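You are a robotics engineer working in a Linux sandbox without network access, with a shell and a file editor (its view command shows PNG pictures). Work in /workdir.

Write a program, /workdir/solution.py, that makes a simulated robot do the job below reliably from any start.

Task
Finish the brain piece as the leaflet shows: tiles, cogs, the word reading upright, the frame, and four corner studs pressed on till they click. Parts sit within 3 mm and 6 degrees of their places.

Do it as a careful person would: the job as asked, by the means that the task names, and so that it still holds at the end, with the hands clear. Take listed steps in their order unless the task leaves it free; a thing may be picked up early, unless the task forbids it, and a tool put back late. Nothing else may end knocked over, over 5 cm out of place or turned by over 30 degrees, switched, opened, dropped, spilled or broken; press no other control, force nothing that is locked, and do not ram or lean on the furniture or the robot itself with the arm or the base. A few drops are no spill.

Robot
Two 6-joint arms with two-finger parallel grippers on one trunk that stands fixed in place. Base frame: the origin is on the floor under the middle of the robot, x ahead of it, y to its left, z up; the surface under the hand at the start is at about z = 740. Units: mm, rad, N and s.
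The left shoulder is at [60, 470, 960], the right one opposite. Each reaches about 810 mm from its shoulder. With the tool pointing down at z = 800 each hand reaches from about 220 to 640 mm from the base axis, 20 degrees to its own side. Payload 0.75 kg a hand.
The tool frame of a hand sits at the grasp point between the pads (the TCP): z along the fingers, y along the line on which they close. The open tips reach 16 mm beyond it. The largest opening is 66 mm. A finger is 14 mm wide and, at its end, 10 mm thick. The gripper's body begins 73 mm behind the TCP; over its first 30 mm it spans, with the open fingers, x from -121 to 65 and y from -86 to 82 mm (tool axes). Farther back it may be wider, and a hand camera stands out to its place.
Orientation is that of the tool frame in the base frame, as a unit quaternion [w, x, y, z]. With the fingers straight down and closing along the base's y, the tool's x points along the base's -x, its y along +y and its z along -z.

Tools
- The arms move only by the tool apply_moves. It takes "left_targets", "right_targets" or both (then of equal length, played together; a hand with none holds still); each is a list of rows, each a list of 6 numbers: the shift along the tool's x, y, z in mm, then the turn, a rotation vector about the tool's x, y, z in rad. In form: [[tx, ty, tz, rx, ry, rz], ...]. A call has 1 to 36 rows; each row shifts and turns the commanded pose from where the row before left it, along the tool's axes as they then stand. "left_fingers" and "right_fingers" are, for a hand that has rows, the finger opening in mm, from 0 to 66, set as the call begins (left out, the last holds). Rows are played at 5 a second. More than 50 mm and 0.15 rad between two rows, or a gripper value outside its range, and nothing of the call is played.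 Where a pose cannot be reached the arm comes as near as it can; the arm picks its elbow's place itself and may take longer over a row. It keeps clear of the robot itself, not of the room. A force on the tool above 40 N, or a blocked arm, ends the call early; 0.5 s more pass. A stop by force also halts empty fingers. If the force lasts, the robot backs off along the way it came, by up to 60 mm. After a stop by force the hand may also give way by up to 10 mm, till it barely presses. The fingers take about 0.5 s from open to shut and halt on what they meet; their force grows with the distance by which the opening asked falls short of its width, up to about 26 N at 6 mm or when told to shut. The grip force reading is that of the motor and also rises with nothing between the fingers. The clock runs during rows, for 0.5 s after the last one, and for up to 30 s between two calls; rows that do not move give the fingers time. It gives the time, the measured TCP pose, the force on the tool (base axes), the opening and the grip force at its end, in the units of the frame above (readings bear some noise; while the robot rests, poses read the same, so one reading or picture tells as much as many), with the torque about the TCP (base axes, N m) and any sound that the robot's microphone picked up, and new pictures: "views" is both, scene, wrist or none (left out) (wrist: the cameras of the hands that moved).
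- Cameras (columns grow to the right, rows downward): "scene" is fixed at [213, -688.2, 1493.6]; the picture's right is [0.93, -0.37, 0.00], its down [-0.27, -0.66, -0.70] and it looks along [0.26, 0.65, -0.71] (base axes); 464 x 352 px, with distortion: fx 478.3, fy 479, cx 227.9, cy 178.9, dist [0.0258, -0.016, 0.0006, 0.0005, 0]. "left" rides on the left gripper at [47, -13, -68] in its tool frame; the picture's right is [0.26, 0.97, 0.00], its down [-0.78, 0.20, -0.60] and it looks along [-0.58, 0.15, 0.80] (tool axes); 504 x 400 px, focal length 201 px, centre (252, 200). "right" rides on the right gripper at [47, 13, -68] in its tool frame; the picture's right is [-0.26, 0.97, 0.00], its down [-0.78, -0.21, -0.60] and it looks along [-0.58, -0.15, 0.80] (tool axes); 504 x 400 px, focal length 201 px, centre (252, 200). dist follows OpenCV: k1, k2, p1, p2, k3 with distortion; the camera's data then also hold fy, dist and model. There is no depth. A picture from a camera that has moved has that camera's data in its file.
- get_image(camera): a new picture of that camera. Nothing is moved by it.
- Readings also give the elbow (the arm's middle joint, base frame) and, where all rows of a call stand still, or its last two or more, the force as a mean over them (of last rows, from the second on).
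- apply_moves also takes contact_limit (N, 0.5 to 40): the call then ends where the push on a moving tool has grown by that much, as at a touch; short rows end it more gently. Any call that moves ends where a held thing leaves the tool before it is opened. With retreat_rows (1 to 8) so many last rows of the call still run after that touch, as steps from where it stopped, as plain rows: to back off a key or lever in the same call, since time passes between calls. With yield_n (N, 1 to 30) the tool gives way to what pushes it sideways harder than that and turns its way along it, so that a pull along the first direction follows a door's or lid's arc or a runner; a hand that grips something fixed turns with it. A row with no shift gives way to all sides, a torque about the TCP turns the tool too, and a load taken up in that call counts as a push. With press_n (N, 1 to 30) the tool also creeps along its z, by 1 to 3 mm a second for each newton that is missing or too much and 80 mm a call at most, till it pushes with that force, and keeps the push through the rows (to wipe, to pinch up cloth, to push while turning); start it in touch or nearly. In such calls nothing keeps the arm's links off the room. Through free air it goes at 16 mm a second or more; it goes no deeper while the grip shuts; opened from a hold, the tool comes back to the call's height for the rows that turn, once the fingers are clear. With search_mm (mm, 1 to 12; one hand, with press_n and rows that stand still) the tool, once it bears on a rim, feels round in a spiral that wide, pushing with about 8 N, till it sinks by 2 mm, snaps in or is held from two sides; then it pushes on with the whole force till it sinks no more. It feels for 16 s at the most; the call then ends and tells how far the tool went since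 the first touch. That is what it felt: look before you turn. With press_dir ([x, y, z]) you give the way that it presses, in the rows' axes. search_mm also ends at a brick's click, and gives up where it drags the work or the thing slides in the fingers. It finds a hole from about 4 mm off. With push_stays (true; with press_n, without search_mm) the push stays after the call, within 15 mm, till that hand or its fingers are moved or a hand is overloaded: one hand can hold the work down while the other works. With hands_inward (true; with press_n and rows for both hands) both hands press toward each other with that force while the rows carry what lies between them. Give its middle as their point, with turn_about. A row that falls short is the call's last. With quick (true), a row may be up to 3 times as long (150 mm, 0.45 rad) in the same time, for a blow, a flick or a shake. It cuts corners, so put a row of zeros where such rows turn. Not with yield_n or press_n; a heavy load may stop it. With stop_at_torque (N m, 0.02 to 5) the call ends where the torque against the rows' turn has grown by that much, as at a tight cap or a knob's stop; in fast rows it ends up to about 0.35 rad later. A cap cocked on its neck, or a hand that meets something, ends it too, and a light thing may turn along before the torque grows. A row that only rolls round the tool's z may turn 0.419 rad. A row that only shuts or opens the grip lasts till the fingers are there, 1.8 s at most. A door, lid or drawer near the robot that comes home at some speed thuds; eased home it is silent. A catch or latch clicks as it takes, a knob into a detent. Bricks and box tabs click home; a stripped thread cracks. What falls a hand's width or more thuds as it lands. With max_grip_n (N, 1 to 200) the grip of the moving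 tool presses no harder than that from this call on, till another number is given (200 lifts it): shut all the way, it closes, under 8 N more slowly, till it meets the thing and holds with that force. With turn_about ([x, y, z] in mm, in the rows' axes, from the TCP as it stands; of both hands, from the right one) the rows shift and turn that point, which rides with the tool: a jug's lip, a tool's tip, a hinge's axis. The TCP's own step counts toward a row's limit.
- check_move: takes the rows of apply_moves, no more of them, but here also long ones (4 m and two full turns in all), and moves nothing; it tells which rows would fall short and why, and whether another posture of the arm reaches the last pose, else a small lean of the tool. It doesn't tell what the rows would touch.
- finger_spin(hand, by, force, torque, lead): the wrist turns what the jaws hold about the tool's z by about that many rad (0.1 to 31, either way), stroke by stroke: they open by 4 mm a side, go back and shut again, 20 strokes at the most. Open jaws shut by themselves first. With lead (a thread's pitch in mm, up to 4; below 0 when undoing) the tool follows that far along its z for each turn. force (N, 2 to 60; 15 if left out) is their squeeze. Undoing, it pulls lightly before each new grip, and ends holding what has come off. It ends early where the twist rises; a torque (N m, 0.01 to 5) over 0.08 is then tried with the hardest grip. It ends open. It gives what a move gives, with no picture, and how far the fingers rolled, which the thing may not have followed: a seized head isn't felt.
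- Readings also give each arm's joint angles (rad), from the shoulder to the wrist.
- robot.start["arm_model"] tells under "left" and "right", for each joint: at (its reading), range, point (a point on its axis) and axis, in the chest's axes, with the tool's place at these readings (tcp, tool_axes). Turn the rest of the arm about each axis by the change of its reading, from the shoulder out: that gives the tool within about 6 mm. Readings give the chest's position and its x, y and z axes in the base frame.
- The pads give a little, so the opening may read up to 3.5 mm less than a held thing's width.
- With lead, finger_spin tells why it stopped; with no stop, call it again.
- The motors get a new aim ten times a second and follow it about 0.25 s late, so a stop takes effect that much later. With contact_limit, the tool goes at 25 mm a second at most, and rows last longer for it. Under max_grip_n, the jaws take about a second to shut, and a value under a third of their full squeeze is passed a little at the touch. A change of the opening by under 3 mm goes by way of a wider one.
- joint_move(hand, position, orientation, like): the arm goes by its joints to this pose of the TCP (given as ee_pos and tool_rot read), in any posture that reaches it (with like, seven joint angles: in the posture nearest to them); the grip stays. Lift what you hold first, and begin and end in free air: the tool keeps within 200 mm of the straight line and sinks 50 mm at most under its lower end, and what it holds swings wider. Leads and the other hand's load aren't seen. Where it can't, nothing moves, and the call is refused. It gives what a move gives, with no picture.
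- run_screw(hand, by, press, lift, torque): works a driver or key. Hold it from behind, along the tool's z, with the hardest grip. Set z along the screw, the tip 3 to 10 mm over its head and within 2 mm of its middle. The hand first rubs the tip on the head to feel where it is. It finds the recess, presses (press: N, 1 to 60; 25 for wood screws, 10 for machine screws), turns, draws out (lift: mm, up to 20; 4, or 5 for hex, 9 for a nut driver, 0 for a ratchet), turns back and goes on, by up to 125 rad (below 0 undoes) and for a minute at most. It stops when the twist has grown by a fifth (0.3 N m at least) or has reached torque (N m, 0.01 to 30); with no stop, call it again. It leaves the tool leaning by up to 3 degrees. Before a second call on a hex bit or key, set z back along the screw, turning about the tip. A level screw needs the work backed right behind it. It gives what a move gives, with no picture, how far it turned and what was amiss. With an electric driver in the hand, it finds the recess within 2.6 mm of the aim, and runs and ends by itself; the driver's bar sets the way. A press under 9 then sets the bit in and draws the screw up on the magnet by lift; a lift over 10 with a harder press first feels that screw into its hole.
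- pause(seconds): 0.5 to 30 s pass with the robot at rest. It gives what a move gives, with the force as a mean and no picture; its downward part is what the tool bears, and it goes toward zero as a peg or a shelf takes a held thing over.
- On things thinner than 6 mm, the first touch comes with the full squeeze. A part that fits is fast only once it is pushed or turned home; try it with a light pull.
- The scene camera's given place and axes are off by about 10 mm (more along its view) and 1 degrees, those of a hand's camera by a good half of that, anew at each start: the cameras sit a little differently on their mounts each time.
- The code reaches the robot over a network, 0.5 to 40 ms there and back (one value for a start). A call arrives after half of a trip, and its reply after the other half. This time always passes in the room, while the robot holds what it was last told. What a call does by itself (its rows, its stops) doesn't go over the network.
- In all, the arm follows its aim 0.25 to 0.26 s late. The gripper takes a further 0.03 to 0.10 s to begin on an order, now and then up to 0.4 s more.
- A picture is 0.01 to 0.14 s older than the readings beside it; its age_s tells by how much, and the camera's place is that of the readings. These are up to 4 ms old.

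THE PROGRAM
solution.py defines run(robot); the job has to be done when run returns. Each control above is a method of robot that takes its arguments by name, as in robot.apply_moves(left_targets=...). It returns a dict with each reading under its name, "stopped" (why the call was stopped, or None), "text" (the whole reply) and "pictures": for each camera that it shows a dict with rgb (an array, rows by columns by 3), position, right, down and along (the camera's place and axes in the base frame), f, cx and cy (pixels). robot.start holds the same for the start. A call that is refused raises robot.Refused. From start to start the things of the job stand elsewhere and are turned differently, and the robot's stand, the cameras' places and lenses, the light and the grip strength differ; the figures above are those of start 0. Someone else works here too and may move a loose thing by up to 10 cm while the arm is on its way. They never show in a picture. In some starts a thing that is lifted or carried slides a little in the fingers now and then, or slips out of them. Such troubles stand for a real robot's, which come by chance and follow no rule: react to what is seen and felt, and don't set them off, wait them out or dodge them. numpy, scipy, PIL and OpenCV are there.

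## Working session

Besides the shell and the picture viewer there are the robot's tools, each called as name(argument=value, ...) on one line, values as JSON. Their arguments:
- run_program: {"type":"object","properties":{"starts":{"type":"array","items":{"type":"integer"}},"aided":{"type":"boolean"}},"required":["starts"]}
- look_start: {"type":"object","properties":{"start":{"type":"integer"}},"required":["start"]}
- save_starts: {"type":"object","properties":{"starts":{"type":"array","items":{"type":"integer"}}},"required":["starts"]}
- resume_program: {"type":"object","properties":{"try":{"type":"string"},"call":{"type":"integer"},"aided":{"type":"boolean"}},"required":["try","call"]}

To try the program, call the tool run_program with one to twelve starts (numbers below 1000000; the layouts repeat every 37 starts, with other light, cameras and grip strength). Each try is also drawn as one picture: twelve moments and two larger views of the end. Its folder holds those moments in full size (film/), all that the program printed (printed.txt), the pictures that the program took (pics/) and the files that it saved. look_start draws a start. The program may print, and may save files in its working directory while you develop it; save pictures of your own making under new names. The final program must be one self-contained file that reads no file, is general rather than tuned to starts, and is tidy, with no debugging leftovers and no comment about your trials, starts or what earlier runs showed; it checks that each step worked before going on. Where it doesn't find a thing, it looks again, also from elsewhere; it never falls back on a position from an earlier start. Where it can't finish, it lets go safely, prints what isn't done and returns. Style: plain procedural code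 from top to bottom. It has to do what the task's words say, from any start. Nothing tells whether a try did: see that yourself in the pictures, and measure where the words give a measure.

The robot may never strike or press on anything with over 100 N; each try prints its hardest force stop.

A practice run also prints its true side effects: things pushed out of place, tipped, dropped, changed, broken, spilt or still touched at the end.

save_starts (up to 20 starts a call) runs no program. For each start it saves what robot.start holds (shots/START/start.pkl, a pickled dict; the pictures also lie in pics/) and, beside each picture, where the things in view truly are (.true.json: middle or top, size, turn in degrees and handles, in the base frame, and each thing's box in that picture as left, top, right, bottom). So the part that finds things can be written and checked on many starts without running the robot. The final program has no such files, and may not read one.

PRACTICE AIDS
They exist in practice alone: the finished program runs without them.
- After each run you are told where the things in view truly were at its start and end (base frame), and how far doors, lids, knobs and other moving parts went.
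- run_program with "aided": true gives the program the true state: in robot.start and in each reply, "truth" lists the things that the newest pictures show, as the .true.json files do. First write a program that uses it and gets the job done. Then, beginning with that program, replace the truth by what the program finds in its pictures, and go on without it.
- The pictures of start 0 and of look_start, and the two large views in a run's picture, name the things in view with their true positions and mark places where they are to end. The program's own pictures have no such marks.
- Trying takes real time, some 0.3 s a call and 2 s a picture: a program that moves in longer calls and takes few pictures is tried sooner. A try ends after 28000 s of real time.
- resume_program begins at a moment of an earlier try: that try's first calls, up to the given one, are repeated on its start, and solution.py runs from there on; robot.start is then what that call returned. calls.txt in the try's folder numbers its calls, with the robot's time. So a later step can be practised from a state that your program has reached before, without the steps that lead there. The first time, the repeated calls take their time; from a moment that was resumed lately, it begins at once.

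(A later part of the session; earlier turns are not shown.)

```bash
cd /workdir; ls . src dev runs; wc -l src/*.py dev/*.py; cat dev/build.sh; cat src/00*.py src/10_geometry.py src/20_arm.py
```

```text
.:
dev
pics
runs
shots
solution.py
src
start0

dev:
G.pkl
a.png
an1.py
an2.py
an3.py
an4.py
b.png
ba.py
base.py
build.sh
c.png
core.py
fing.py
fing2.py
kin.py
lay0.png
lay1.png
lines.pkl
m_scene0.png
m_scene1.png
m_scene2.png
mont.py
panelfit.py
plotlay.py
rect0.py
t1.py
tracked.pkl
tracked2.pkl
trk0.py
truth0.pkl
truth_tab.py
truth_tab.txt
v_left.png
v_right.png
v_scene.png
zoom.py

runs:
003_start28
004_start0
005_start22
005_start5
005_start9

src:
10_geometry.py
20_arm.py
30_shapes.py
40_fit.py
50_calib.py
   93 src/10_geometry.py
  164 src/20_arm.py
  121 src/30_shapes.py
  181 src/40_fit.py
  135 src/50_calib.py
    8 dev/an1.py
   10 dev/an2.py
   34 dev/an3.py
    6 dev/an4.py
   27 dev/ba.py
   36 dev/base.py
  694 dev/core.py
   61 dev/fing.py
   46 dev/fing2.py
   23 dev/kin.py
   14 dev/mont.py
   75 dev/panelfit.py
   25 dev/plotlay.py
   25 dev/rect0.py
   32 dev/t1.py
   34 dev/trk0.py
   22 dev/truth_tab.py
   14 dev/zoom.py
 1880 total
#!/bin/bash
# usage: build.sh [extra files...]  -> solution.py ; always refreshes dev/core.py
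cd /workdir; cat src/*.py > dev/core.py; cat dev/core.py "$@" > solution.py; python3 -m py_compile solution.py
"""Builds the brain piece: tiles, cogs, word, frame bars and corner studs.

The hand cameras measure everything. Known shapes are fitted to the edges in their pictures; the
panel serves as the target on which each arm is calibrated. Poses are 4x4 matrices, in mm and rad.
"""
import cv2
import numpy as np
from scipy.spatial import ConvexHull
from scipy.spatial.transform import Rotation

HANDS = ("left", "right")
SIDE = {"left": 1.0, "right": -1.0}
DEG = np.pi / 180
UP = np.array([0.0, 0.0, 1.0])


# ---------------------------------------------------------------- poses

def pose(rot=np.eye(3), place=(0, 0, 0)):
    out = np.eye(4)
    out[:3, :3] = rot
    out[:3, 3] = place
    return out


def inverse(frame):
    return pose(frame[:3, :3].T, -frame[:3, :3].T @ frame[:3, 3])


def carry(frame, points):
    return np.asarray(points, float) @ frame[:3, :3].T + frame[:3, 3]


def shift(x, y, z):
    return pose(place=(x, y, z))


def twist(step):
    """The pose of a shift followed by a rotation vector."""
    return pose(cv2.Rodrigues(np.array(step[3:], float))[0], step[:3])


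def untwist(frame):
    return np.r_[frame[:3, 3], Rotation.from_matrix(frame[:3, :3]).as_rotvec()]


def rot_x(a):
    return np.array([[1, 0, 0], [0, np.cos(a), -np.sin(a)], [0, np.sin(a), np.cos(a)]])


def rot_y(a):
    return np.array([[np.cos(a), 0, np.sin(a)], [0, 1, 0], [-np.sin(a), 0, np.cos(a)]])


def rot_z(a):
    return np.array([[np.cos(a), -np.sin(a), 0], [np.sin(a), np.cos(a), 0], [0, 0, 1]])


def level(x, y, z, yaw):
    return pose(rot_z(yaw), (x, y, z))


def yaw_of(frame):
    return np.arctan2(frame[1, 0], frame[0, 0])


def tilt_of(frame):
    return np.arccos(np.clip(frame[2, 2], -1, 1))


def wrap(angle, period=2 * np.pi):
    return (angle + period / 2) % period - period / 2


def unit(vectors):
    return vectors / (np.linalg.norm(vectors, axis=-1, keepdims=True) + 1e-12)


def tool_rot(heading, lean):
    """Fingers down, their tips leaning toward the heading, which is also where the camera looks."""
    return rot_z(heading) @ rot_y(-lean) @ np.diag([-1.0, 1.0, -1.0])


def heading_of(tool):
    return np.arctan2(-tool[0, 1], tool[1, 1])


def frame_shift_matrix(frame):
    """Turns a small twist given in a frame into the same motion given in its parent."""
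    rot, place = frame[:3, :3], frame[:3, 3]
    return np.block([[rot, np.cross(place, rot.T).T], [np.zeros((3, 3)), rot]])


# ---------------------------------------------------------------- the arms

UPPER_ARM = np.array([60.0, 0.0, 300.0])
FOREARM = 300.0
HAND_LENGTH = 199.7
WRIST_TO_TOOL = np.array([[0, 0, 1], [0, 1, 0], [-1, 0, 0.0]])
MOST_REACH = 599.0
MOUNT = {"left": twist([47.5, -12.6, -68.0, -0.5443, -0.4190, 1.2650]),
         "right": twist([47.5, 12.6, -68.3, -0.4482, -0.5835, 1.7594])}
# How far an aim must lie below or above a joint's angle before friction lets the joint move.
DEAD_BAND = np.array([[-3, -38, -6, -5, -8, -5], [3, 8, 13, 5, 2, 5]]) * 1e-3
# Spread of an arm's errors: joint zeros, camera mount, shoulder pose, sag, link lengths.
ARM_SPREAD = np.r_[np.array([1, 1, 1.5, 3, 3, 3]) * DEG, [6, 6, 8], [0.6 * DEG] * 3,
                   [3, 3, 3], [0.25 * DEG] * 3, [0.4 * DEG] * 4, [0.7] * 2]


def shoulder(hand):
    return np.array([60.0, 470.0 * SIDE[hand], 960.0])


def azimuth(hand, place):
    away = place - shoulder(hand)
    return np.arctan2(away[1], away[0])


def forward(hand, joints, longer=(0, 0)):
    upper = rot_z(joints[0]) @ rot_y(joints[1])
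    fore = upper @ rot_y(joints[2])
    wrist = fore @ rot_x(joints[3]) @ rot_y(joints[4]) @ rot_x(joints[5])
    place = (shoulder(hand) + upper @ (UPPER_ARM + longer[0] * UP) + fore[:, 0] * (FOREARM + longer[1])
             + wrist[:, 0] * HAND_LENGTH)
    return pose(wrist @ WRIST_TO_TOOL, place)


def wrist_reach(hand, tool):
    return np.linalg.norm(tool[:3, 3] - HAND_LENGTH * tool[:3, 2] - shoulder(hand))


def backward(hand, tool):
    wrist = tool[:3, 3] - HAND_LENGTH * tool[:3, 2] - shoulder(hand)
    far, upper = np.linalg.norm(wrist), np.linalg.norm(UPPER_ARM)
    crank = np.arctan2(UPPER_ARM[0], UPPER_ARM[2])
    at_shoulder = np.arccos(np.clip((upper ** 2 + far ** 2 - FOREARM ** 2) / (2 * upper * far), -1, 1))
    at_elbow = np.arccos(np.clip((upper ** 2 + FOREARM ** 2 - far ** 2) / (2 * upper * FOREARM), -1, 1))
    swing = np.arctan2(wrist[1], wrist[0])
    lift = np.pi / 2 - np.arcsin(wrist[2] / far) - at_shoulder - crank
    bend = np.pi / 2 - at_elbow + crank
    rest = (rot_z(swing) @ rot_y(lift + bend)).T @ tool[:3, :3] @ WRIST_TO_TOOL.T
    return np.array([swing, lift, bend, np.arctan2(rest[1, 0], -rest[2, 0]),
                     np.arccos(np.clip(rest[0, 0], -1, 1)), np.arctan2(rest[0, 1], rest[0, 2])])


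def true_tool(hand, joints, errors):
    """Where the tool truly is at these joint readings."""
    pitch = joints[1] + joints[2]
    hand_lever = np.cos(pitch) * np.cos(joints[4]) - np.sin(pitch) * np.sin(joints[4]) * np.cos(joints[3])
    load = [0.7 * np.sin(joints[1] + 0.2) + 0.5 * np.cos(pitch), np.cos(pitch) + 0.3 * hand_lever,
            -np.cos(pitch) * np.sin(joints[4]) * np.sin(joints[3]), hand_lever]
    tool = forward(hand, joints + errors[:6] + np.r_[0, errors[18:22] * load, 0], errors[22:24])
    base = pose(place=shoulder(hand))
    return base @ twist(errors[12:18]) @ inverse(base) @ tool


def camera_mount(hand, errors):
    return MOUNT[hand] @ twist(errors[6:12])


def joints_for(job, hand, tool):
    """The joint readings at which the tool truly has this pose."""
    aim = tool
    for _ in range(4):
        joints = backward(hand, aim)
        aim = forward(hand, joints) @ inverse(true_tool(hand, joints, job[hand]["errors"])) @ tool
    return backward(hand, aim)


def tool_now(job, hand):
    return true_tool(hand, job[hand]["joints"], job[hand]["errors"])


def read_pose(reply, hand):
    w, x, y, z = reply[hand + "_tool_rot"]
    rot = Rotation.from_quat([x, y, z, w]).as_matrix()
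    return pose(rot, reply[hand + "_ee_pos"])


def take_readings(job, reply):
    for hand in HANDS:
        job[hand]["joints"] = backward(hand, read_pose(reply, hand))
        job[hand]["width"] = reply[hand + "_width"]
    job["reply"] = reply


def send(job, hand, aims, opening=None, look=False, **options):
    """Plays a list of joint aims as rows; a look returns the hand camera's view at their end."""
    arm, rows = job[hand], []
    for joints in aims:
        target = forward(hand, joints)
        step = untwist(inverse(arm["aim"]) @ target)
        pieces = int(max(np.linalg.norm(step[:3]) / 48, np.linalg.norm(step[3:]) / 0.145)) + 1
        for left in range(pieces, 0, -1):
            row = untwist(inverse(arm["aim"]) @ target) / left
            rows.append([float(value) for value in row])
            arm["aim"] = arm["aim"] @ twist(row)
    if opening is not None:
        options[hand + "_fingers"] = arm["opening"] = float(np.clip(opening, 0, 66))
    for first in range(0, len(rows), 36):
        last = first + 36 >= len(rows)
        reply = job["robot"].apply_moves(**{hand + "_targets": rows[first:first + 36]}, **options,
                                         views="wrist" if look and last else "none")
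        take_readings(job, reply)
        if reply["stopped"]:
            print("The", hand, "arm was stopped:", reply["stopped"])
            arm["aim"] = read_pose(reply, hand)
            break
    if look:
        if hand not in reply["pictures"]:
            reply = job["robot"].get_image(camera=hand)
        return make_view(job, hand, reply["pictures"][hand])


def follow(job, hand, path, rest=1, **options):
    """Moves through joint readings, aiming past each by the dead band of the way that it turns."""
    arm = job[hand]
    lead = backward(hand, arm["aim"]) - arm["joints"]
    lead = np.clip(lead, arm["band"][0], arm["band"][1])
    before, aims = arm["joints"], []
    for joints in path:
        change = joints - before
        lead = np.where(change > 2e-4, arm["band"][1], np.where(change < -2e-4, arm["band"][0], lead))
        aims.append(joints + lead)
        before = joints
    return send(job, hand, aims + aims[-1:] * rest, **options)


def glide(hand, start, end, stride=35.0):
    """Tool poses along a straight line, turning the way round that the wrist allows."""
    headings = [wrap(heading_of(tool) - azimuth(hand, tool[:3, 3])) + azimuth(hand, tool[:3, 3])
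                for tool in (start, end)]
    first, last = (rot_z(-heading) @ tool[:3, :3] for heading, tool in zip(headings, (start, end)))
    tip = Rotation.from_matrix(first.T @ last).as_rotvec()
    turn = np.hypot(headings[1] - headings[0], np.linalg.norm(tip))
    count = int(max(np.linalg.norm(end[:3, 3] - start[:3, 3]) / stride, turn / 0.125)) + 1
    tools = []
    for part in np.arange(1, count + 1) / count:
        rot = rot_z(headings[0] + part * (headings[1] - headings[0])) @ first @ cv2.Rodrigues(part * tip)[0]
        tool = pose(rot, start[:3, 3] + part * (end[:3, 3] - start[:3, 3]))
        excess = wrist_reach(hand, tool) - MOST_REACH
        if excess > 0 and part < 1:
            outward = tool[:3, 3] - HAND_LENGTH * tool[:3, 2] - shoulder(hand)
            tool[:2, 3] -= excess * unit(outward[:2])
        tools.append(tool)
    return tools


def move(job, hand, tools, stride=35.0, **options):
    """Moves the tool in straight lines through true poses."""
    path, start = [], tool_now(job, hand)
    for tool in tools:
        path += glide(hand, start, tool, stride)
        start = tool
    return follow(job, hand, [joints_for(job, hand, tool) for tool in path], **options)

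cat: 'src/00*.py': No such file or directory
```

```bash
cd /workdir; cat src/30_shapes.py src/40_fit.py
```

```text
# ---------------------------------------------------------------- shapes

TABLE_Z, BOARD_Z, PANEL_Z = 740.0, 746.0, 756.0
PAPER_Z, COLLAR_Z, POST_Z, POST_AT = 4.5, 5.0, 25.2, 88.0
POCKETS = {"red tile": (40.4, -24.0), "teal tile": (37.3, 42.2)}
AXLES = {"small cog": (-55.0, -4.0), "large cog": (-47.0, -47.0)}
SLOT = (22.0, -58.0)
CORNERS = [(u * POST_AT, v * POST_AT) for u in (-1, 1) for v in (-1, 1)]
EDGE_FIELDS = ("point", "along", "face", "other", "tint", "sharp")
# What an edge looks like from its inside: any change, lighter, darker or of a colour.
ANY, LIGHT, DARK, RED, TEAL, GOLD, GRAY = range(7)


def box_corners(low, high):
    return np.array([[x, y, z] for x in (low[0], high[0]) for y in (low[1], high[1]) for z in (low[2], high[2])],
                    float)


def ring(centre, radius, z, count, start=0.0):
    angles = start + np.arange(count) * 2 * np.pi / count
    return np.c_[centre[0] + radius * np.cos(angles), centre[1] + radius * np.sin(angles), np.full(count, float(z))]


def rectangle(centre, half_u, half_v, z):
    return np.array([[centre[0] + u * half_u, centre[1] + v * half_v, z]
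                     for u, v in ((-1, -1), (1, -1), (1, 1), (-1, 1))], float)


def turned(centre, profile, count=24):
    """The corners of a body of revolution with the given (radius, z) rings."""
    return np.vstack([ring(centre, radius, z, count) for radius, z in profile])


def solid(corners):
    """A convex body as the planes that bound it."""
    return np.unique(np.round(ConvexHull(corners).equations, 4), axis=0)


def moved_solid(frame, planes):
    normals = planes[:, :3] @ frame[:3, :3].T
    return np.c_[normals, planes[:, 3] - normals @ frame[:3, 3]]


def edge(start, end, face, other, tint, spacing):
    """Samples of the edge between two faces; the first face lies on its left."""
    length = np.linalg.norm(end - start)
    count = max(1, int(round(length / spacing)) - 1)
    points = start + (np.arange(1, count + 1) / (count + 1))[:, None] * (end - start)
    sharp = not 0.7 < face @ other < 0.9999
    return [(point, (end - start) / length, face, other, tint, sharp) for point in points]


def outline(corners, tint, spacing=2.0, face=UP):
    """Samples of a flat outline, listed anticlockwise."""
    return [sample for start, end in zip(corners, np.roll(corners, -1, 0))
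            for sample in edge(start, end, face, face, tint, spacing)]


def body_edges(corners, tint, spacing=2.0):
    """Samples of all edges of a convex body."""
    hull, samples = ConvexHull(corners), []
    for index, (triangle, neighbours) in enumerate(zip(hull.simplices, hull.neighbors)):
        for apex, neighbour in enumerate(neighbours):
            face, other = hull.equations[index, :3], hull.equations[neighbour, :3]
            if neighbour > index and face @ other < 0.9999:
                start, end = corners[np.delete(triangle, apex)]
                if np.cross(end - start, corners[triangle[apex]] - start) @ face < 0:
                    start, end = end, start
                samples += edge(start, end, face, other, tint, spacing)
    return samples


def shape(samples, bodies):
    out = {name: np.array(column) for name, column in zip(EDGE_FIELDS, zip(*samples))}
    out["solids"] = [solid(corners) for corners in bodies]
    out["corners"] = np.vstack(bodies)
    return out


def panel_shape():
    plate = box_corners((-100, -100, -8.6), (100, 100, 0))
    paper = box_corners((-39.3, -40.8, 0), (62.85, 64.8, PAPER_Z))
    samples = [sample[:5] + (False,) for sample in body_edges(plate, DARK, 5)]
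    samples += outline(rectangle((11.77, 12.0), 51.08, 52.77, PAPER_Z), LIGHT, 3)
    samples += outline(rectangle(SLOT, 30.8, 8.85, 0), DARK, 4)
    bodies = [plate, paper]
    for centre in POCKETS.values():
        samples += outline(rectangle(centre, 9.3, 9.3, PAPER_Z), DARK, 3)
    for centre in AXLES.values():
        samples += outline(ring(centre, 6.9, COLLAR_Z, 18), GOLD)
        bodies.append(turned(centre, [(3, 0), (3, 17)], 8))
    for centre in CORNERS:
        post = turned(centre, [(3.9, 0), (3.9, POST_Z)], 20)
        samples += [sample for sample in body_edges(post, ANY) if sample[0][2] > 2]
        bodies.append(turned(centre, [(3.8, 0), (3.8, POST_Z)], 10))
    return shape(samples, bodies)


def finger_corners(width, side):
    """A finger's tapering end and its root, in the tool frame."""
    end = [[8.55, 0, 16.5], [-1.6, 0, 16], [-27, 6.4, -60], [22, 6.4, -60], [24, 35.5, -60], [-27, 35.5, -60]]
    root = box_corners((-25, 12, -70), (22, 56, -24))
    return [(np.array(corners) + [0, width / 2, 0]) * [1, side, 1] for corners in (end, root)]


def finger_solids(width):
    return [solid(corners) for side in (-1, 1) for corners in finger_corners(width, side)]


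def finger_shape(width):
    """The outline of both fingers as their camera sees it."""
    line = np.array([[14.75, 14.47, -15], [8.55, 0.15, 16.5], [-1.58, -0.1, 15.97], [-20.24, 4.74, -40]])
    samples = []
    for side in (-1, 1):
        corners = ((line + [0, width / 2, 0]) * [1, side, 1])[::-side]
        face = unit(np.array([0.6, 0, -0.8]))
        for start, end in zip(corners, corners[1:]):
            samples += edge(start, end, face, face, DARK, np.linalg.norm(end - start) / 12)
    return dict(shape(samples, [box_corners((0, 0, 0), (1, 1, 1))]), solids=[])


# ---------------------------------------------------------------- fitting shapes to pictures

def make_view(job, hand, picture):
    """A picture with the joint readings that belong to it."""
    arm = job[hand]
    axes = Rotation.from_matrix(np.array([picture[name] for name in ("right", "down", "along")]).T).as_matrix()
    tool = pose(axes @ MOUNT[hand][:3, :3].T, forward(hand, arm["joints"])[:3, 3])
    arm["joints"] = backward(hand, tool)
    return {"hand": hand, "joints": arm["joints"], "width": arm["width"], "raw": picture["rgb"],
            "rgb": picture["rgb"].astype(np.float32) * arm["balance"],
            "f": picture["f"], "centre": np.array([picture["cx"], picture["cy"]]) - 0.5}


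def view_tool(job, view):
    return true_tool(view["hand"], view["joints"], job[view["hand"]]["errors"])


def view_camera(job, view):
    return view_tool(job, view) @ camera_mount(view["hand"], job[view["hand"]]["errors"])


def project(view, points):
    return view["f"] * points[..., :2] / np.maximum(points[..., 2:], 1e-3) + view["centre"]


def in_picture(view, points, margin=3):
    pixels, size = project(view, points), np.array(view["rgb"].shape[1::-1])
    return (points[..., 2] > 10) & np.all((pixels > margin) & (pixels < size - 1 - margin), axis=-1)


def hidden(eye, points, solids, margin=0.0):
    """Which points lie behind any of the solids, each grown by the margin."""
    out = np.zeros(len(points), bool)
    for planes in solids:
        at_eye = planes[:, :3] @ eye + planes[:, 3] - margin
        at_point = points @ planes[:, :3].T + planes[:, 3] - margin
        crossing = at_eye / (at_eye - at_point + 1e-12)
        enters = np.where((at_eye > 0) & (at_point <= 0), crossing, 0).max(1)
        leaves = np.where((at_eye <= 0) & (at_point > 0), crossing, 1).min(1)
        out |= (enters < leaves) & ~((at_eye > 0) & (at_point > 0)).any(1)
    return out


def ramp(value, low, high):
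    return np.clip((value - low) / (high - low), 0, 1)


def likeness(rgb, tint):
    """How well colours match a tint, from 0 to 1."""
    red, green, blue = np.moveaxis(rgb + 6, -1, 0)
    if tint == RED:
        return ramp(1 - np.maximum(green, blue) / red, 0.30, 0.45)
    if tint == TEAL:
        return ramp(1 - red / np.minimum(green, blue), 0.10, 0.28)
    if tint == GOLD:
        return ramp(1 - blue / green, 0.38, 0.55) * ramp(green / red, 0.52, 0.66)
    return ramp(blue / red, 0.68, 0.85)


def visible_edges(view, model, frame, blocks, margin):
    """The samples of a shape that a camera sees; frame and blocks are given in the camera's frame."""
    eye = inverse(frame)[:3, 3]
    toward = eye - model["point"]
    front, behind = ((toward * model[name]).sum(1) > 0 for name in ("face", "other"))
    crease = front & behind & (model["face"] != model["other"]).any(1)
    index = np.flatnonzero((front != behind) | (front & behind & model["sharp"]))
    index = index[in_picture(view, carry(frame, model["point"][index]))]
    index = index[~hidden(eye, model["point"][index], model["solids"], -0.2)]
    points = carry(frame, model["point"][index])
    keep = ~hidden(np.zeros(3), points, blocks, margin)
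    index, points = index[keep], points[keep]
    along = np.where(front[index, None], 1, -1) * model["along"][index] @ frame[:3, :3].T
    pixels = project(view, points)
    tangent = unit(project(view, points + 0.05 * along) - pixels)
    return {"index": index, "point": points, "pixel": pixels, "tangent": tangent,
            "normal": np.c_[-tangent[:, 1], tangent[:, 0]],
            "tint": np.where(crease[index], ANY, model["tint"][index])}


def edge_strength(view, edges, reach):
    """The evidence for each edge sample at half-pixel steps along its outward normal."""
    steps = np.arange(-reach - 2, reach + 2.01, 0.5)
    colours = 0
    for aside in (-0.8, 0.8):
        at = (edges["pixel"] + aside * edges["tangent"])[:, None] + steps[:, None] * edges["normal"][:, None]
        colours = colours + 0.5 * cv2.remap(view["rgb"], at.astype(np.float32), None, cv2.INTER_CUBIC,
                                            borderMode=cv2.BORDER_REPLICATE)
    change = colours[:, 5:-3] - colours[:, 3:-5]
    slope = np.linalg.norm(change, axis=2) / np.sqrt(3)
    inner, outer = np.maximum(colours[:, 1:-7], 0), np.maximum(colours[:, 7:-1], 0)
    belief = np.ones_like(slope)
    for tint in np.unique(edges["tint"]):
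        rows = edges["tint"] == tint
        if tint in (LIGHT, DARK):
            belief[rows] = change[rows].sum(2) * (1 if tint == DARK else -1) > 0
        elif tint != ANY:
            belief[rows] = 0.04 + np.maximum(likeness(inner[rows], tint) - likeness(outer[rows], tint), 0)
    return steps[4:-4], slope, belief


def find_edges(view, edges, reach):
    """For each sample, how far along its normal the edge lies, and how sure that is."""
    steps, slope, belief = edge_strength(view, edges, reach)
    peak = np.zeros(slope.shape, bool)
    peak[:, 1:-1] = (slope[:, 1:-1] >= slope[:, :-2]) & (slope[:, 1:-1] > slope[:, 2:])
    score = peak * belief * slope / (slope + 12)
    best = np.clip(np.argmax(score * np.exp(-0.8 * (steps / reach) ** 2), 1), 1, len(steps) - 2)
    rows = np.arange(len(best))
    low, top, high = slope[rows, best - 1], slope[rows, best], slope[rows, best + 1]
    offset = steps[best] + 0.25 * np.clip((low - high) / (low - 2 * top + high - 1e-6), -1, 1)
    return offset, score[rows, best] * (top > 2.5)


def fit_shape(model, frame, sights, expected, stiffness, reaches):
    """Moves a shape till its edges lie on those of the pictures.

    Each sight is a view, its camera's pose, the solids in the way and their margin. The stiffness
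    (an inverse covariance, in the shape's axes) holds the shape to its expected pose.
    """
    result = {"pose": frame, "information": np.zeros((6, 6)), "match": 0.0, "count": 0}
    for reach in reaches:
        found = []
        for view, camera, blocks, margin in sights:
            edges = visible_edges(view, model, inverse(camera) @ frame, blocks, margin)
            if len(edges["index"]):
                offset, sure = find_edges(view, edges, reach)
                found.append((view, inverse(camera), model["point"][edges["index"]], edges["normal"],
                              edges["pixel"] + offset[:, None] * edges["normal"], sure))
        if not found:
            return dict(result, match=0.0, count=0)
        sure = np.concatenate([item[5] for item in found])
        for _ in range(3):
            slopes, misses = [], []
            for view, to_camera, local, normal, target, _ in found:
                in_camera = to_camera @ frame
                points = carry(in_camera, local)
                misses.append(((target - project(view, points)) * normal).sum(1))
                pull = np.c_[normal, -(normal * points[:, :2]).sum(1) / points[:, 2]] * view["f"] / points[:, 2:]
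                pull = pull @ in_camera[:3, :3]
                slopes.append(np.c_[pull, np.cross(local, pull)])
            slopes, misses = np.vstack(slopes), np.concatenate(misses)
            weight = sure / (1 + (misses / (0.22 * reach)) ** 2) / (0.2 * reach) ** 2
            weight *= min(1, 80 / len(sure))
            information = slopes.T @ (weight[:, None] * slopes)
            pulled = slopes.T @ (weight * misses) + stiffness @ untwist(inverse(frame) @ expected)
            frame = frame @ twist(np.linalg.solve(information + stiffness, pulled))
        result = {"pose": frame, "information": information, "count": len(sure),
                  "match": float(np.mean(np.minimum(sure / 0.4, 1) * np.exp(-0.5 * (misses / 0.7) ** 2)))}
    return result


def held_to(spread):
    return np.diag(1 / np.array(spread, float) ** 2)


def sight_of(job, view, others=(), margin=1.0):
    """A view as fit_shape takes it, with the fingers and other (pose, shape) things in the way."""
    camera = view_camera(job, view)
    to_camera = inverse(camera_mount(view["hand"], job[view["hand"]]["errors"]))
    blocks = [moved_solid(to_camera, planes) for planes in finger_solids(view["width"])]
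    for frame, model in others:
        blocks += [moved_solid(inverse(camera) @ frame, planes) for planes in model["solids"]]
    return view, camera, blocks, margin


def best_start(model, frames, sight):
    """Of many nearby poses, the one whose outline lies best on the picture's edges."""
    view, camera, blocks, margin = sight
    reach = 24
    edges = visible_edges(view, model, inverse(camera) @ frames[0], blocks, margin)
    if not len(edges["index"]):
        return frames[0]
    steps, slope, belief = edge_strength(view, edges, reach)
    score = cv2.GaussianBlur((belief * slope / (slope + 20)).astype(np.float32), (9, 1), 2)
    in_camera = inverse(camera) @ np.array(frames)
    points = model["point"][edges["index"]] @ in_camera[:, :3, :3].transpose(0, 2, 1) + in_camera[:, None, :3, 3]
    offset = ((project(view, points) - edges["pixel"]) * edges["normal"]).sum(2)
    column = np.clip(np.round((offset + reach) * 2).astype(int), 0, len(steps) - 1)
    return frames[int(np.argmax((score[np.arange(len(score)), column] * (abs(offset) < reach)).sum(1)))]
```

```bash
cd /workdir; cat src/50_calib.py dev/t1.py dev/fing2.py dev/base.py
```

```text
# ---------------------------------------------------------------- maps of the table

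MAP_LOW, MAP_HIGH = np.array([180.0, -640.0]), np.array([900.0, 640.0])


def table_map(job, view, z, cell):
    """A view laid flat on the plane at height z (rows along x, columns along y), and where it holds."""
    sight = sight_of(job, view)
    x, y = np.meshgrid(*(np.arange(low, high, cell) for low, high in zip(MAP_LOW, MAP_HIGH)), indexing="ij")
    points = carry(inverse(sight[1]), np.dstack([x, y, np.full(x.shape, z)]))
    pixels = project(view, points).astype(np.float32)
    free = cv2.remap(free_pixels(view, sight[2]), pixels, None, cv2.INTER_NEAREST)
    return (cv2.remap(view["rgb"], pixels, None, cv2.INTER_LINEAR),
            (free > 0) & (points[..., 2] > 10) & (np.linalg.norm(points, axis=2) < 2.1 * (sight[1][2, 3] - z)))


def free_pixels(view, blocks):
    """The pixels that the fingers leave free."""
    rows, columns = view["rgb"].shape[:2]
    grid = np.dstack(np.meshgrid(np.arange(0, columns, 4), np.arange(0, rows, 4))) + 1.5
    rays = np.dstack([(grid - view["centre"]) / view["f"], np.ones(grid.shape[:2])]).reshape(-1, 3)
    free = ~hidden(np.zeros(3), rays * 150, blocks, 1.5).reshape(grid.shape[:2])
    return cv2.resize(free.astype(np.uint8), (columns, rows), interpolation=cv2.INTER_NEAREST)


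def match_pattern(flat, valid, cell, pattern, size, yaws):
    """Where a pattern (a function of u and v, 0 where it tells nothing) best fits a map."""
    best = (-1.0, None)
    valid = valid.astype(np.float32)
    flat = flat.astype(np.float32) * valid
    x, y = np.meshgrid(*[np.arange(-size, size + 1) * cell] * 2, indexing="ij")
    for yaw in yaws:
        wanted = pattern(x * np.cos(yaw) + y * np.sin(yaw), y * np.cos(yaw) - x * np.sin(yaw)).astype(np.float32)
        used = (wanted != 0).astype(np.float32)
        count, sum_a, sum_aa, sum_b, sum_bb, sum_ab = (
            cv2.filter2D(a, -1, b, borderType=cv2.BORDER_CONSTANT) for a, b in (
                (valid, used), (flat, used), (flat * flat, used), (valid, wanted), (valid, wanted ** 2),
                (flat, wanted)))
        count = np.maximum(count, 1)
        spread = np.maximum(sum_aa - sum_a ** 2 / count, 0.02 * count) * np.maximum(sum_bb - sum_b ** 2 / count, 1)
        score = (sum_ab - sum_a * sum_b / count) / np.sqrt(spread) * np.sqrt(count / used.sum())
        at = np.unravel_index(np.argmax(score), score.shape)
        if score[at] > best[0]:
            best = (float(score[at]), (*(MAP_LOW + np.array(at) * cell), yaw))
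    return best


def panel_pattern(u, v):
    out = np.where(np.maximum(abs(u), abs(v)) < 100, 0.3, np.where(np.maximum(abs(u), abs(v)) < 112, 1.1, 0))
    out[(abs(u - 11.8) < 51) & (abs(v - 12) < 53)] = 1.7
    for centre in POCKETS.values():
        out[np.maximum(abs(u - centre[0]), abs(v - centre[1])) < 10] = 0.2
    for centre in AXLES.values():
        out[np.hypot(u - centre[0], v - centre[1]) < 7] = 1.2
    return out


def spot_panel(job, view, yaws):
    """A score and the panel's rough pose in one view."""
    flat, valid = table_map(job, view, PANEL_Z + 2, 4.0)
    score, (x, y, yaw) = match_pattern(np.log(flat.mean(2) + 25), valid, 4.0, panel_pattern, 40, yaws)
    return score, level(x, y, PANEL_Z, yaw)


# ---------------------------------------------------------------- calibration

def measure_fingers(job, hand, views):
    """Finds how the camera sits on the hand from the open fingers, which are dark in every view."""
    brightest = np.sort([view["rgb"].mean(2) for view in views], axis=0)[-2]
    view = dict(views[0], rgb=np.dstack([brightest] * 3))
    model, sight = finger_shape(66.0), (view, MOUNT[hand], [], 0)
    stiffness = frame_shift_matrix(inverse(MOUNT[hand]))
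    stiffness = stiffness.T @ held_to(ARM_SPREAD[6:12]) @ stiffness
    frame = np.eye(4)
    for step in (2.5, 1.0):
        grid = np.stack(np.meshgrid(*[np.r_[0, -6:0, 1:7] * step] * 3), -1).reshape(-1, 3)
        frame = best_start(model, [shift(*offset) @ frame for offset in grid], sight)
    fit = fit_shape(model, frame, [sight], np.eye(4), stiffness, (6, 4, 3, 2, 2))
    if fit["match"] > 0.6:
        job[hand]["mount"] = inverse(fit["pose"]) @ MOUNT[hand]
        job[hand]["errors"][6:12] = untwist(inverse(MOUNT[hand]) @ job[hand]["mount"])
    return fit["match"] > 0.6


def calibration_misses(job, hand, errors, panel):
    """How badly an arm's errors and the panel's pose explain all that its camera has measured."""
    arm, mount = job[hand], camera_mount(hand, errors)
    misses = [untwist(mount @ inverse(arm["mount"])) / [0.4, 0.15, 0.4, 0.3 * DEG, 0.3 * DEG, 0.2 * DEG]]
    for joints, seen, root in arm["keys"]:
        misses.append(root @ untwist(mount @ seen @ inverse(panel) @ true_tool(hand, joints, errors)))
    return np.array(misses)


def calibrate(job, rounds=2):
    """Fits the errors of both arms and the panel's place to all key views."""
    size = len(ARM_SPREAD)
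    scale = np.r_[ARM_SPREAD, ARM_SPREAD, 100, 100, 1]
    state = np.r_[job["left"]["errors"], job["right"]["errors"], job["panel"][:2, 3], yaw_of(job["panel"])]
    for _ in range(rounds):
        normal = np.diag(np.r_[np.ones(2 * size), 0.01, 0.01, 0.01])
        pull = np.r_[-state[:-3] / scale[:-3], 0, 0, 0]
        for number, hand in enumerate(HANDS):
            if "mount" not in job[hand]:
                continue
            columns = np.r_[number * size:(number + 1) * size, 2 * size:2 * size + 3]
            tries = [state[columns] + nudge for nudge in np.vstack([0 * columns, np.diag(scale[columns] * 1e-4)])]
            misses = np.array([calibration_misses(job, hand, own[:-3], level(own[-3], own[-2], PANEL_Z, own[-1]))
                               for own in tries])
            weight = np.repeat(1 / np.sqrt(1 + (misses[0] ** 2).sum(1) / 20), 6)
            slopes = (misses[1:] - misses[0]).reshape(len(columns), -1) / 1e-4
            normal[np.ix_(columns, columns)] += (slopes * weight) @ slopes.T
            pull[columns] -= slopes @ (weight * misses[0].ravel())
        state = state + np.linalg.solve(normal, pull) * scale
    job["left"]["errors"], job["right"]["errors"] = state[:size], state[size:-3]
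    job["panel"] = level(state[-3], state[-2], PANEL_Z, state[-1])


def track_panel(job, view, start, spread, reaches, others=()):
    """The panel's pose as one view shows it; spread tells how far off the tool may be."""
    to_tool = frame_shift_matrix(inverse(view_tool(job, view)) @ start)
    stiffness = to_tool.T @ held_to([spread] * 3 + [spread * 0.2 * DEG] * 3) @ to_tool
    return fit_shape(job["shapes"]["panel"], start, [sight_of(job, view, others)], start, stiffness, reaches)


def add_key(job, view, fit):
    """Keeps a view of the panel for the calibration."""
    hand = view["hand"]
    seen = inverse(view_tool(job, view)) @ fit["pose"]
    to_panel = frame_shift_matrix(inverse(seen))
    information = to_panel.T @ fit["information"] @ to_panel + held_to([30] * 3 + [0.2] * 3)
    spread = np.linalg.inv(information) + np.diag(np.array([0.2] * 3 + [0.06 * DEG] * 3) ** 2)
    in_camera = inverse(view_camera(job, view)) @ fit["pose"]
    job[hand]["keys"].append((view["joints"], in_camera, np.linalg.cholesky(np.linalg.inv(spread)).T))


import sys,pickle,time; sys.path.insert(0,'dev'); from core import *; from mont import mont
np.set_printoptions(suppress=True,linewidth=200,precision=2)
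def overlay(job,view,items,s=2,gamma=0.8):
    im=cv2.resize(cv2.cvtColor((255*(view['raw']/255.)**gamma).astype(np.uint8),cv2.COLOR_RGB2BGR),None,fx=s,fy=s,interpolation=cv2.INTER_CUBIC)
    for frame,model,sight in items:
        e=visible_edges(view,model,inverse(sight[1])@frame,sight[2],sight[3])
        for a,n in zip(e['pixel'],e['normal']): cv2.circle(im,tuple(int(x) for x in (a+.5)*s),1,(0,255,0),-1)
    return im
if __name__=='__main__':
  ims=[]
  for run in ['005_start5','005_start9','005_start22']:
    L=pickle.load(open('runs/'+run+'/log.pkl','rb'))
    job={h:dict(errors=np.zeros(24),balance=np.ones(3,np.float32),keys=[]) for h in HANDS}; job['shapes']={'panel':panel_shape()}
    V={h:[] for h in HANDS}
    for k,a,r in L:
        if a.get('tag')=='cal': take_readings(job,r); V[a['h']].append(make_view(job,a['h'],r['pictures'][a['h']]))
    for h in HANDS:
        t=time.time(); print(measure_fingers(job,h,V[h][:6]),job[h]['errors'][6:9],job[h]['errors'][9:12]/DEG,time.time()-t)
    t=time.time(); S=[spot_panel(job,v,np.arange(0,360,7.5)*DEG) for v in V['left'][:3]]; print([(round(s,2),f[:2,3],yaw_of(f)/DEG) for s,f in S],time.time()-t)
    job['panel']=max(S,key=lambda s:s[0])[1]
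    for h in HANDS:
        for i,v in enumerate(V[h]):
            t=time.time()
            if i<3: sc,st=spot_panel(job,v,yaw_of(job['panel'])+np.arange(-9,10,3)*DEG); fit=track_panel(job,v,st,15,(10,8,6,4,3,2,2))
            else: sc=0; fit=track_panel(job,v,job['panel'],3,(6,4,3,2,2))
            e=untwist(inverse(view_tool(job,v))@fit['pose']@inverse(job['panel'])@view_tool(job,v)); t1=time.time()
            if i in(0,5) and run=='005_start5': ims.append(overlay(job,v,[(fit['pose'],job['shapes']['panel'],sight_of(job,v))]))
            if fit['match']>0.55: add_key(job,v,fit); calibrate(job)
            if i<5 or i%3==0: print(h,i,'%.2f match %.2f n %d'%(sc,fit['match'],fit['count']),e[:3],e[3:]/DEG,'%.2f %.2f'%(t1-t,time.time()-t1))
    print(job['panel'][:2,3],yaw_of(job['panel'])/DEG)
    for h in HANDS: print(job[h]['errors']/ARM_SPREAD, (calibration_misses(job,h,job[h]['errors'],job['panel'])**2).sum(1))
  mont(ims,2,'dev/a.png')
import pickle,sys,numpy as np,cv2
sys.path.insert(0,'dev'); from trk0 import *; from kin import *; from base import pose; from mont import mont
from scipy.optimize import least_squares
np.set_printoptions(suppress=True,linewidth=200,precision=2)
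MT={'left':T(np.array([[0.2553,-0.7756,-0.5773],[0.9669,0.2045,0.1527],[-0.0004,-0.5972,0.8021]]),[47.5,-12.6,-68]),'right':T(np.array([[-0.2565,-0.7753,-0.5772],[0.9665,-0.2054,-0.1536],[0.0005,-0.5973,0.802]]),[47.5,12.6,-68])}
for h in MT: MT[h]=ex(lg(MT[h]))
HE={('005_start22','left'):[2.86,-.5,-10.88,-.17,-.15,.44],('005_start22','right'):[-.06,-.77,-2.42,-.55,.08,-.08],('005_start5','left'):[1.49,-1.36,-6.19,-.29,.01,-.09],('005_start5','right'):[-.56,2.46,8.06,-.49,.34,.5],('005_start9','left'):[-2.77,.87,3.3,.84,-.49,-.67],('005_start9','right'):[3.81,-2.99,-3.47,-.58,.13,.04]}
V=[];K=list(HE)
for run in ['005_start5','005_start9','005_start22']:
    L=pickle.load(open('runs/'+run+'/log.pkl','rb'))
    for h in []:
        ms=np.array([lg(inv(T(*pose(r,h)[::-1]))@campose(r['pictures'][h])) for k,a,r in L if h in r['pictures']]); print(run,h,ms.mean(0)[:3],np.round(ms.mean(0)[3:]*1000,1),ms.std(0)[:3])
    for h in MT:
        st=np.sort([r['pictures'][h]['rgb'].mean(2) for k,a,r in L if a.get('tag')=='cal' and a['h']==h],0)[-3]
        V.append((K.index((run,h)),h,66,np.dstack([st]*3)))
X=np.array([np.r_[HE[k][:3],np.radians(HE[k][3:])] for k in K]); X0=X.copy()
# A tip near, B tip far, C far inner edge at z=-40, D outer ridge at z=-15
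g=np.array([5,0,16,-5,0,16,-20,5,12,22.]); g0=g.copy()
def pts(g,w):
    A=g[:3];B=g[3:6];C=np.r_[g[6:8],-40];Dd=np.r_[g[8:10],-15];P=[];D=[];pol=[]
    for s in(1,-1):
        m=np.array([1,s,1.]);o=np.array([0,s*w/2,0])
        for a,b,n in((Dd,A,12),(A,B,8),(B,C,15)):
            t=(np.arange(n)+1)/(n+1); P.append((a+t[:,None]*(b-a))*m+o); D.append(np.tile((b-a)*m/np.linalg.norm(b-a),(n,1))); pol+=[s]*n
    return np.vstack(P),np.vstack(D),np.array(pol)
for r in (16,12,12,8,8,5,5,3,2,2,2):
    obs=[]
    for k,h,w,rgb in V:
        if w<(30 if r>3 else 10): obs.append(None); continue
        M=inv(MT[h]@ex(X[k])); P,D,pol=pts(g,w); a,n,t=normals(M,P,D); img=rgb.astype(np.float32)
        d,c=search(img,a,n,t,r,pol); v=(c>6)&(a[:,0]>3)&(a[:,0]<500)&(a[:,1]<396); obs.append((v,a+d[:,None]*n,n))
    def f(x):
        gg=x[:10];XX=x[10:].reshape(-1,6);out=[]
        for (k,h,w,rgb),o in zip(V,obs):
            if o: out.append(((px(ap(inv(MT[h]@ex(XX[k])),pts(gg,w)[0]))-o[1])*o[2]).sum(1)[o[0]])
        return np.r_[np.concatenate(out),((XX-X0)/[1.5,1.5,.7,.008,.008,.008]).ravel()*1.0,(gg-g0)*np.r_[[r/8,3,r/8]*2,[.1]*4]]
    s=least_squares(f,np.r_[g,X.ravel()],loss='soft_l1',f_scale=r/4); g=s.x[:10]; X=s.x[10:].reshape(-1,6)
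    print(r,g,np.median(abs(s.fun)),len(s.fun))
print(np.c_[(X-X0)[:,:3],np.degrees(X-X0)[:,3:]])
ims=[]
for k,h,w,rgb in V[:8]:
    im=cv2.cvtColor((255*(rgb/255)**.6).astype(np.uint8),cv2.COLOR_RGB2BGR)
    for a in px(ap(inv(MT[h]@ex(X[k])),pts(g,w)[0])): cv2.circle(im,tuple(int(x+.5) for x in a),1,(0,255,0),-1)
    ims.append(im)
mont([i[100:330,60:440] for i in ims],3,'dev/a.png',1.6)
print(np.round(s.fun[:70*2],1).reshape(-1,35))
import numpy as np, pickle, time, os, sys
from scipy.spatial.transform import Rotation as Rot
LOG=[]
def q2R(q): return Rot.from_quat([q[1],q[2],q[3],q[0]]).as_matrix()
def pose(r,h): return np.array(r[h+'_ee_pos'],float), q2R(r[h+'_tool_rot'])
R0=np.diag([-1.,1,-1])
SH={'left':np.array([60,470,960.]),'right':np.array([60,-470,960.])}
def tool(yaw,lean): return Rot.from_euler('z',yaw,degrees=True).as_matrix()@Rot.from_euler('y',-lean,degrees=True).as_matrix()@R0
def rows(p0,Ra,p1,Rb,step=40,ang=0.13):
    rv=Rot.from_matrix(Ra.T@Rb).as_rotvec()
    n=max(1,int(np.ceil(max(np.linalg.norm(p1-p0)/step,np.linalg.norm(rv)/ang))))
    out=[];R=Ra
    for i in range(n):
        out.append([float(x) for x in list(R.T@(p1-p0)/n)+list(rv/n)]); R=R@Rot.from_rotvec(rv/n).as_matrix()
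    return out
def reach(h,p,R): return np.linalg.norm(np.array(p)-200*R[:,2]-SH[h])
def azim(h,p): return np.degrees(np.arctan2(p[1]-SH[h][1],p[0]-60))
cmd={}
RB=[None]
def init(robot):
    RB[0]=robot
    r=robot.start; LOG.append(('start',{},r))
    for h in('left','right'): cmd[h]=pose(r,h)
    return r
def play(h,path,extra=0,tag='',**k):
    t=time.time(); rw=[]
    for p,R in path:
        p=np.array(p,float); rw+=rows(*cmd[h],p,R); cmd[h]=(p,R)
    kw={h+'_targets':rw+[[0.]*6]*extra,**k}
    r=RB[0].apply_moves(**kw); LOG.append(('move',dict(kw,h=h,p=p,R=R,tag=tag),r))
    pm,Rm=pose(r,h)
    print(len(LOG)-1,tag,h,np.round(p,1),'err',np.round(pm-p,1),np.round(np.degrees(Rot.from_matrix(Rm@R.T).as_rotvec()),2),r['stopped'],'t',r['time'],'F',r[h+'_force'],'w',r[h+'_width'],r[h+'_grasp_force'],'real %.1f'%(time.time()-t))
    return r
def go(h,p,R,extra=0,**k): return play(h,[(p,R)],extra,**k)
def save(): pickle.dump(LOG,open('log.pkl','wb'))
def truth(r,name): return [t for t in r['truth'] if t['name']==name]
```

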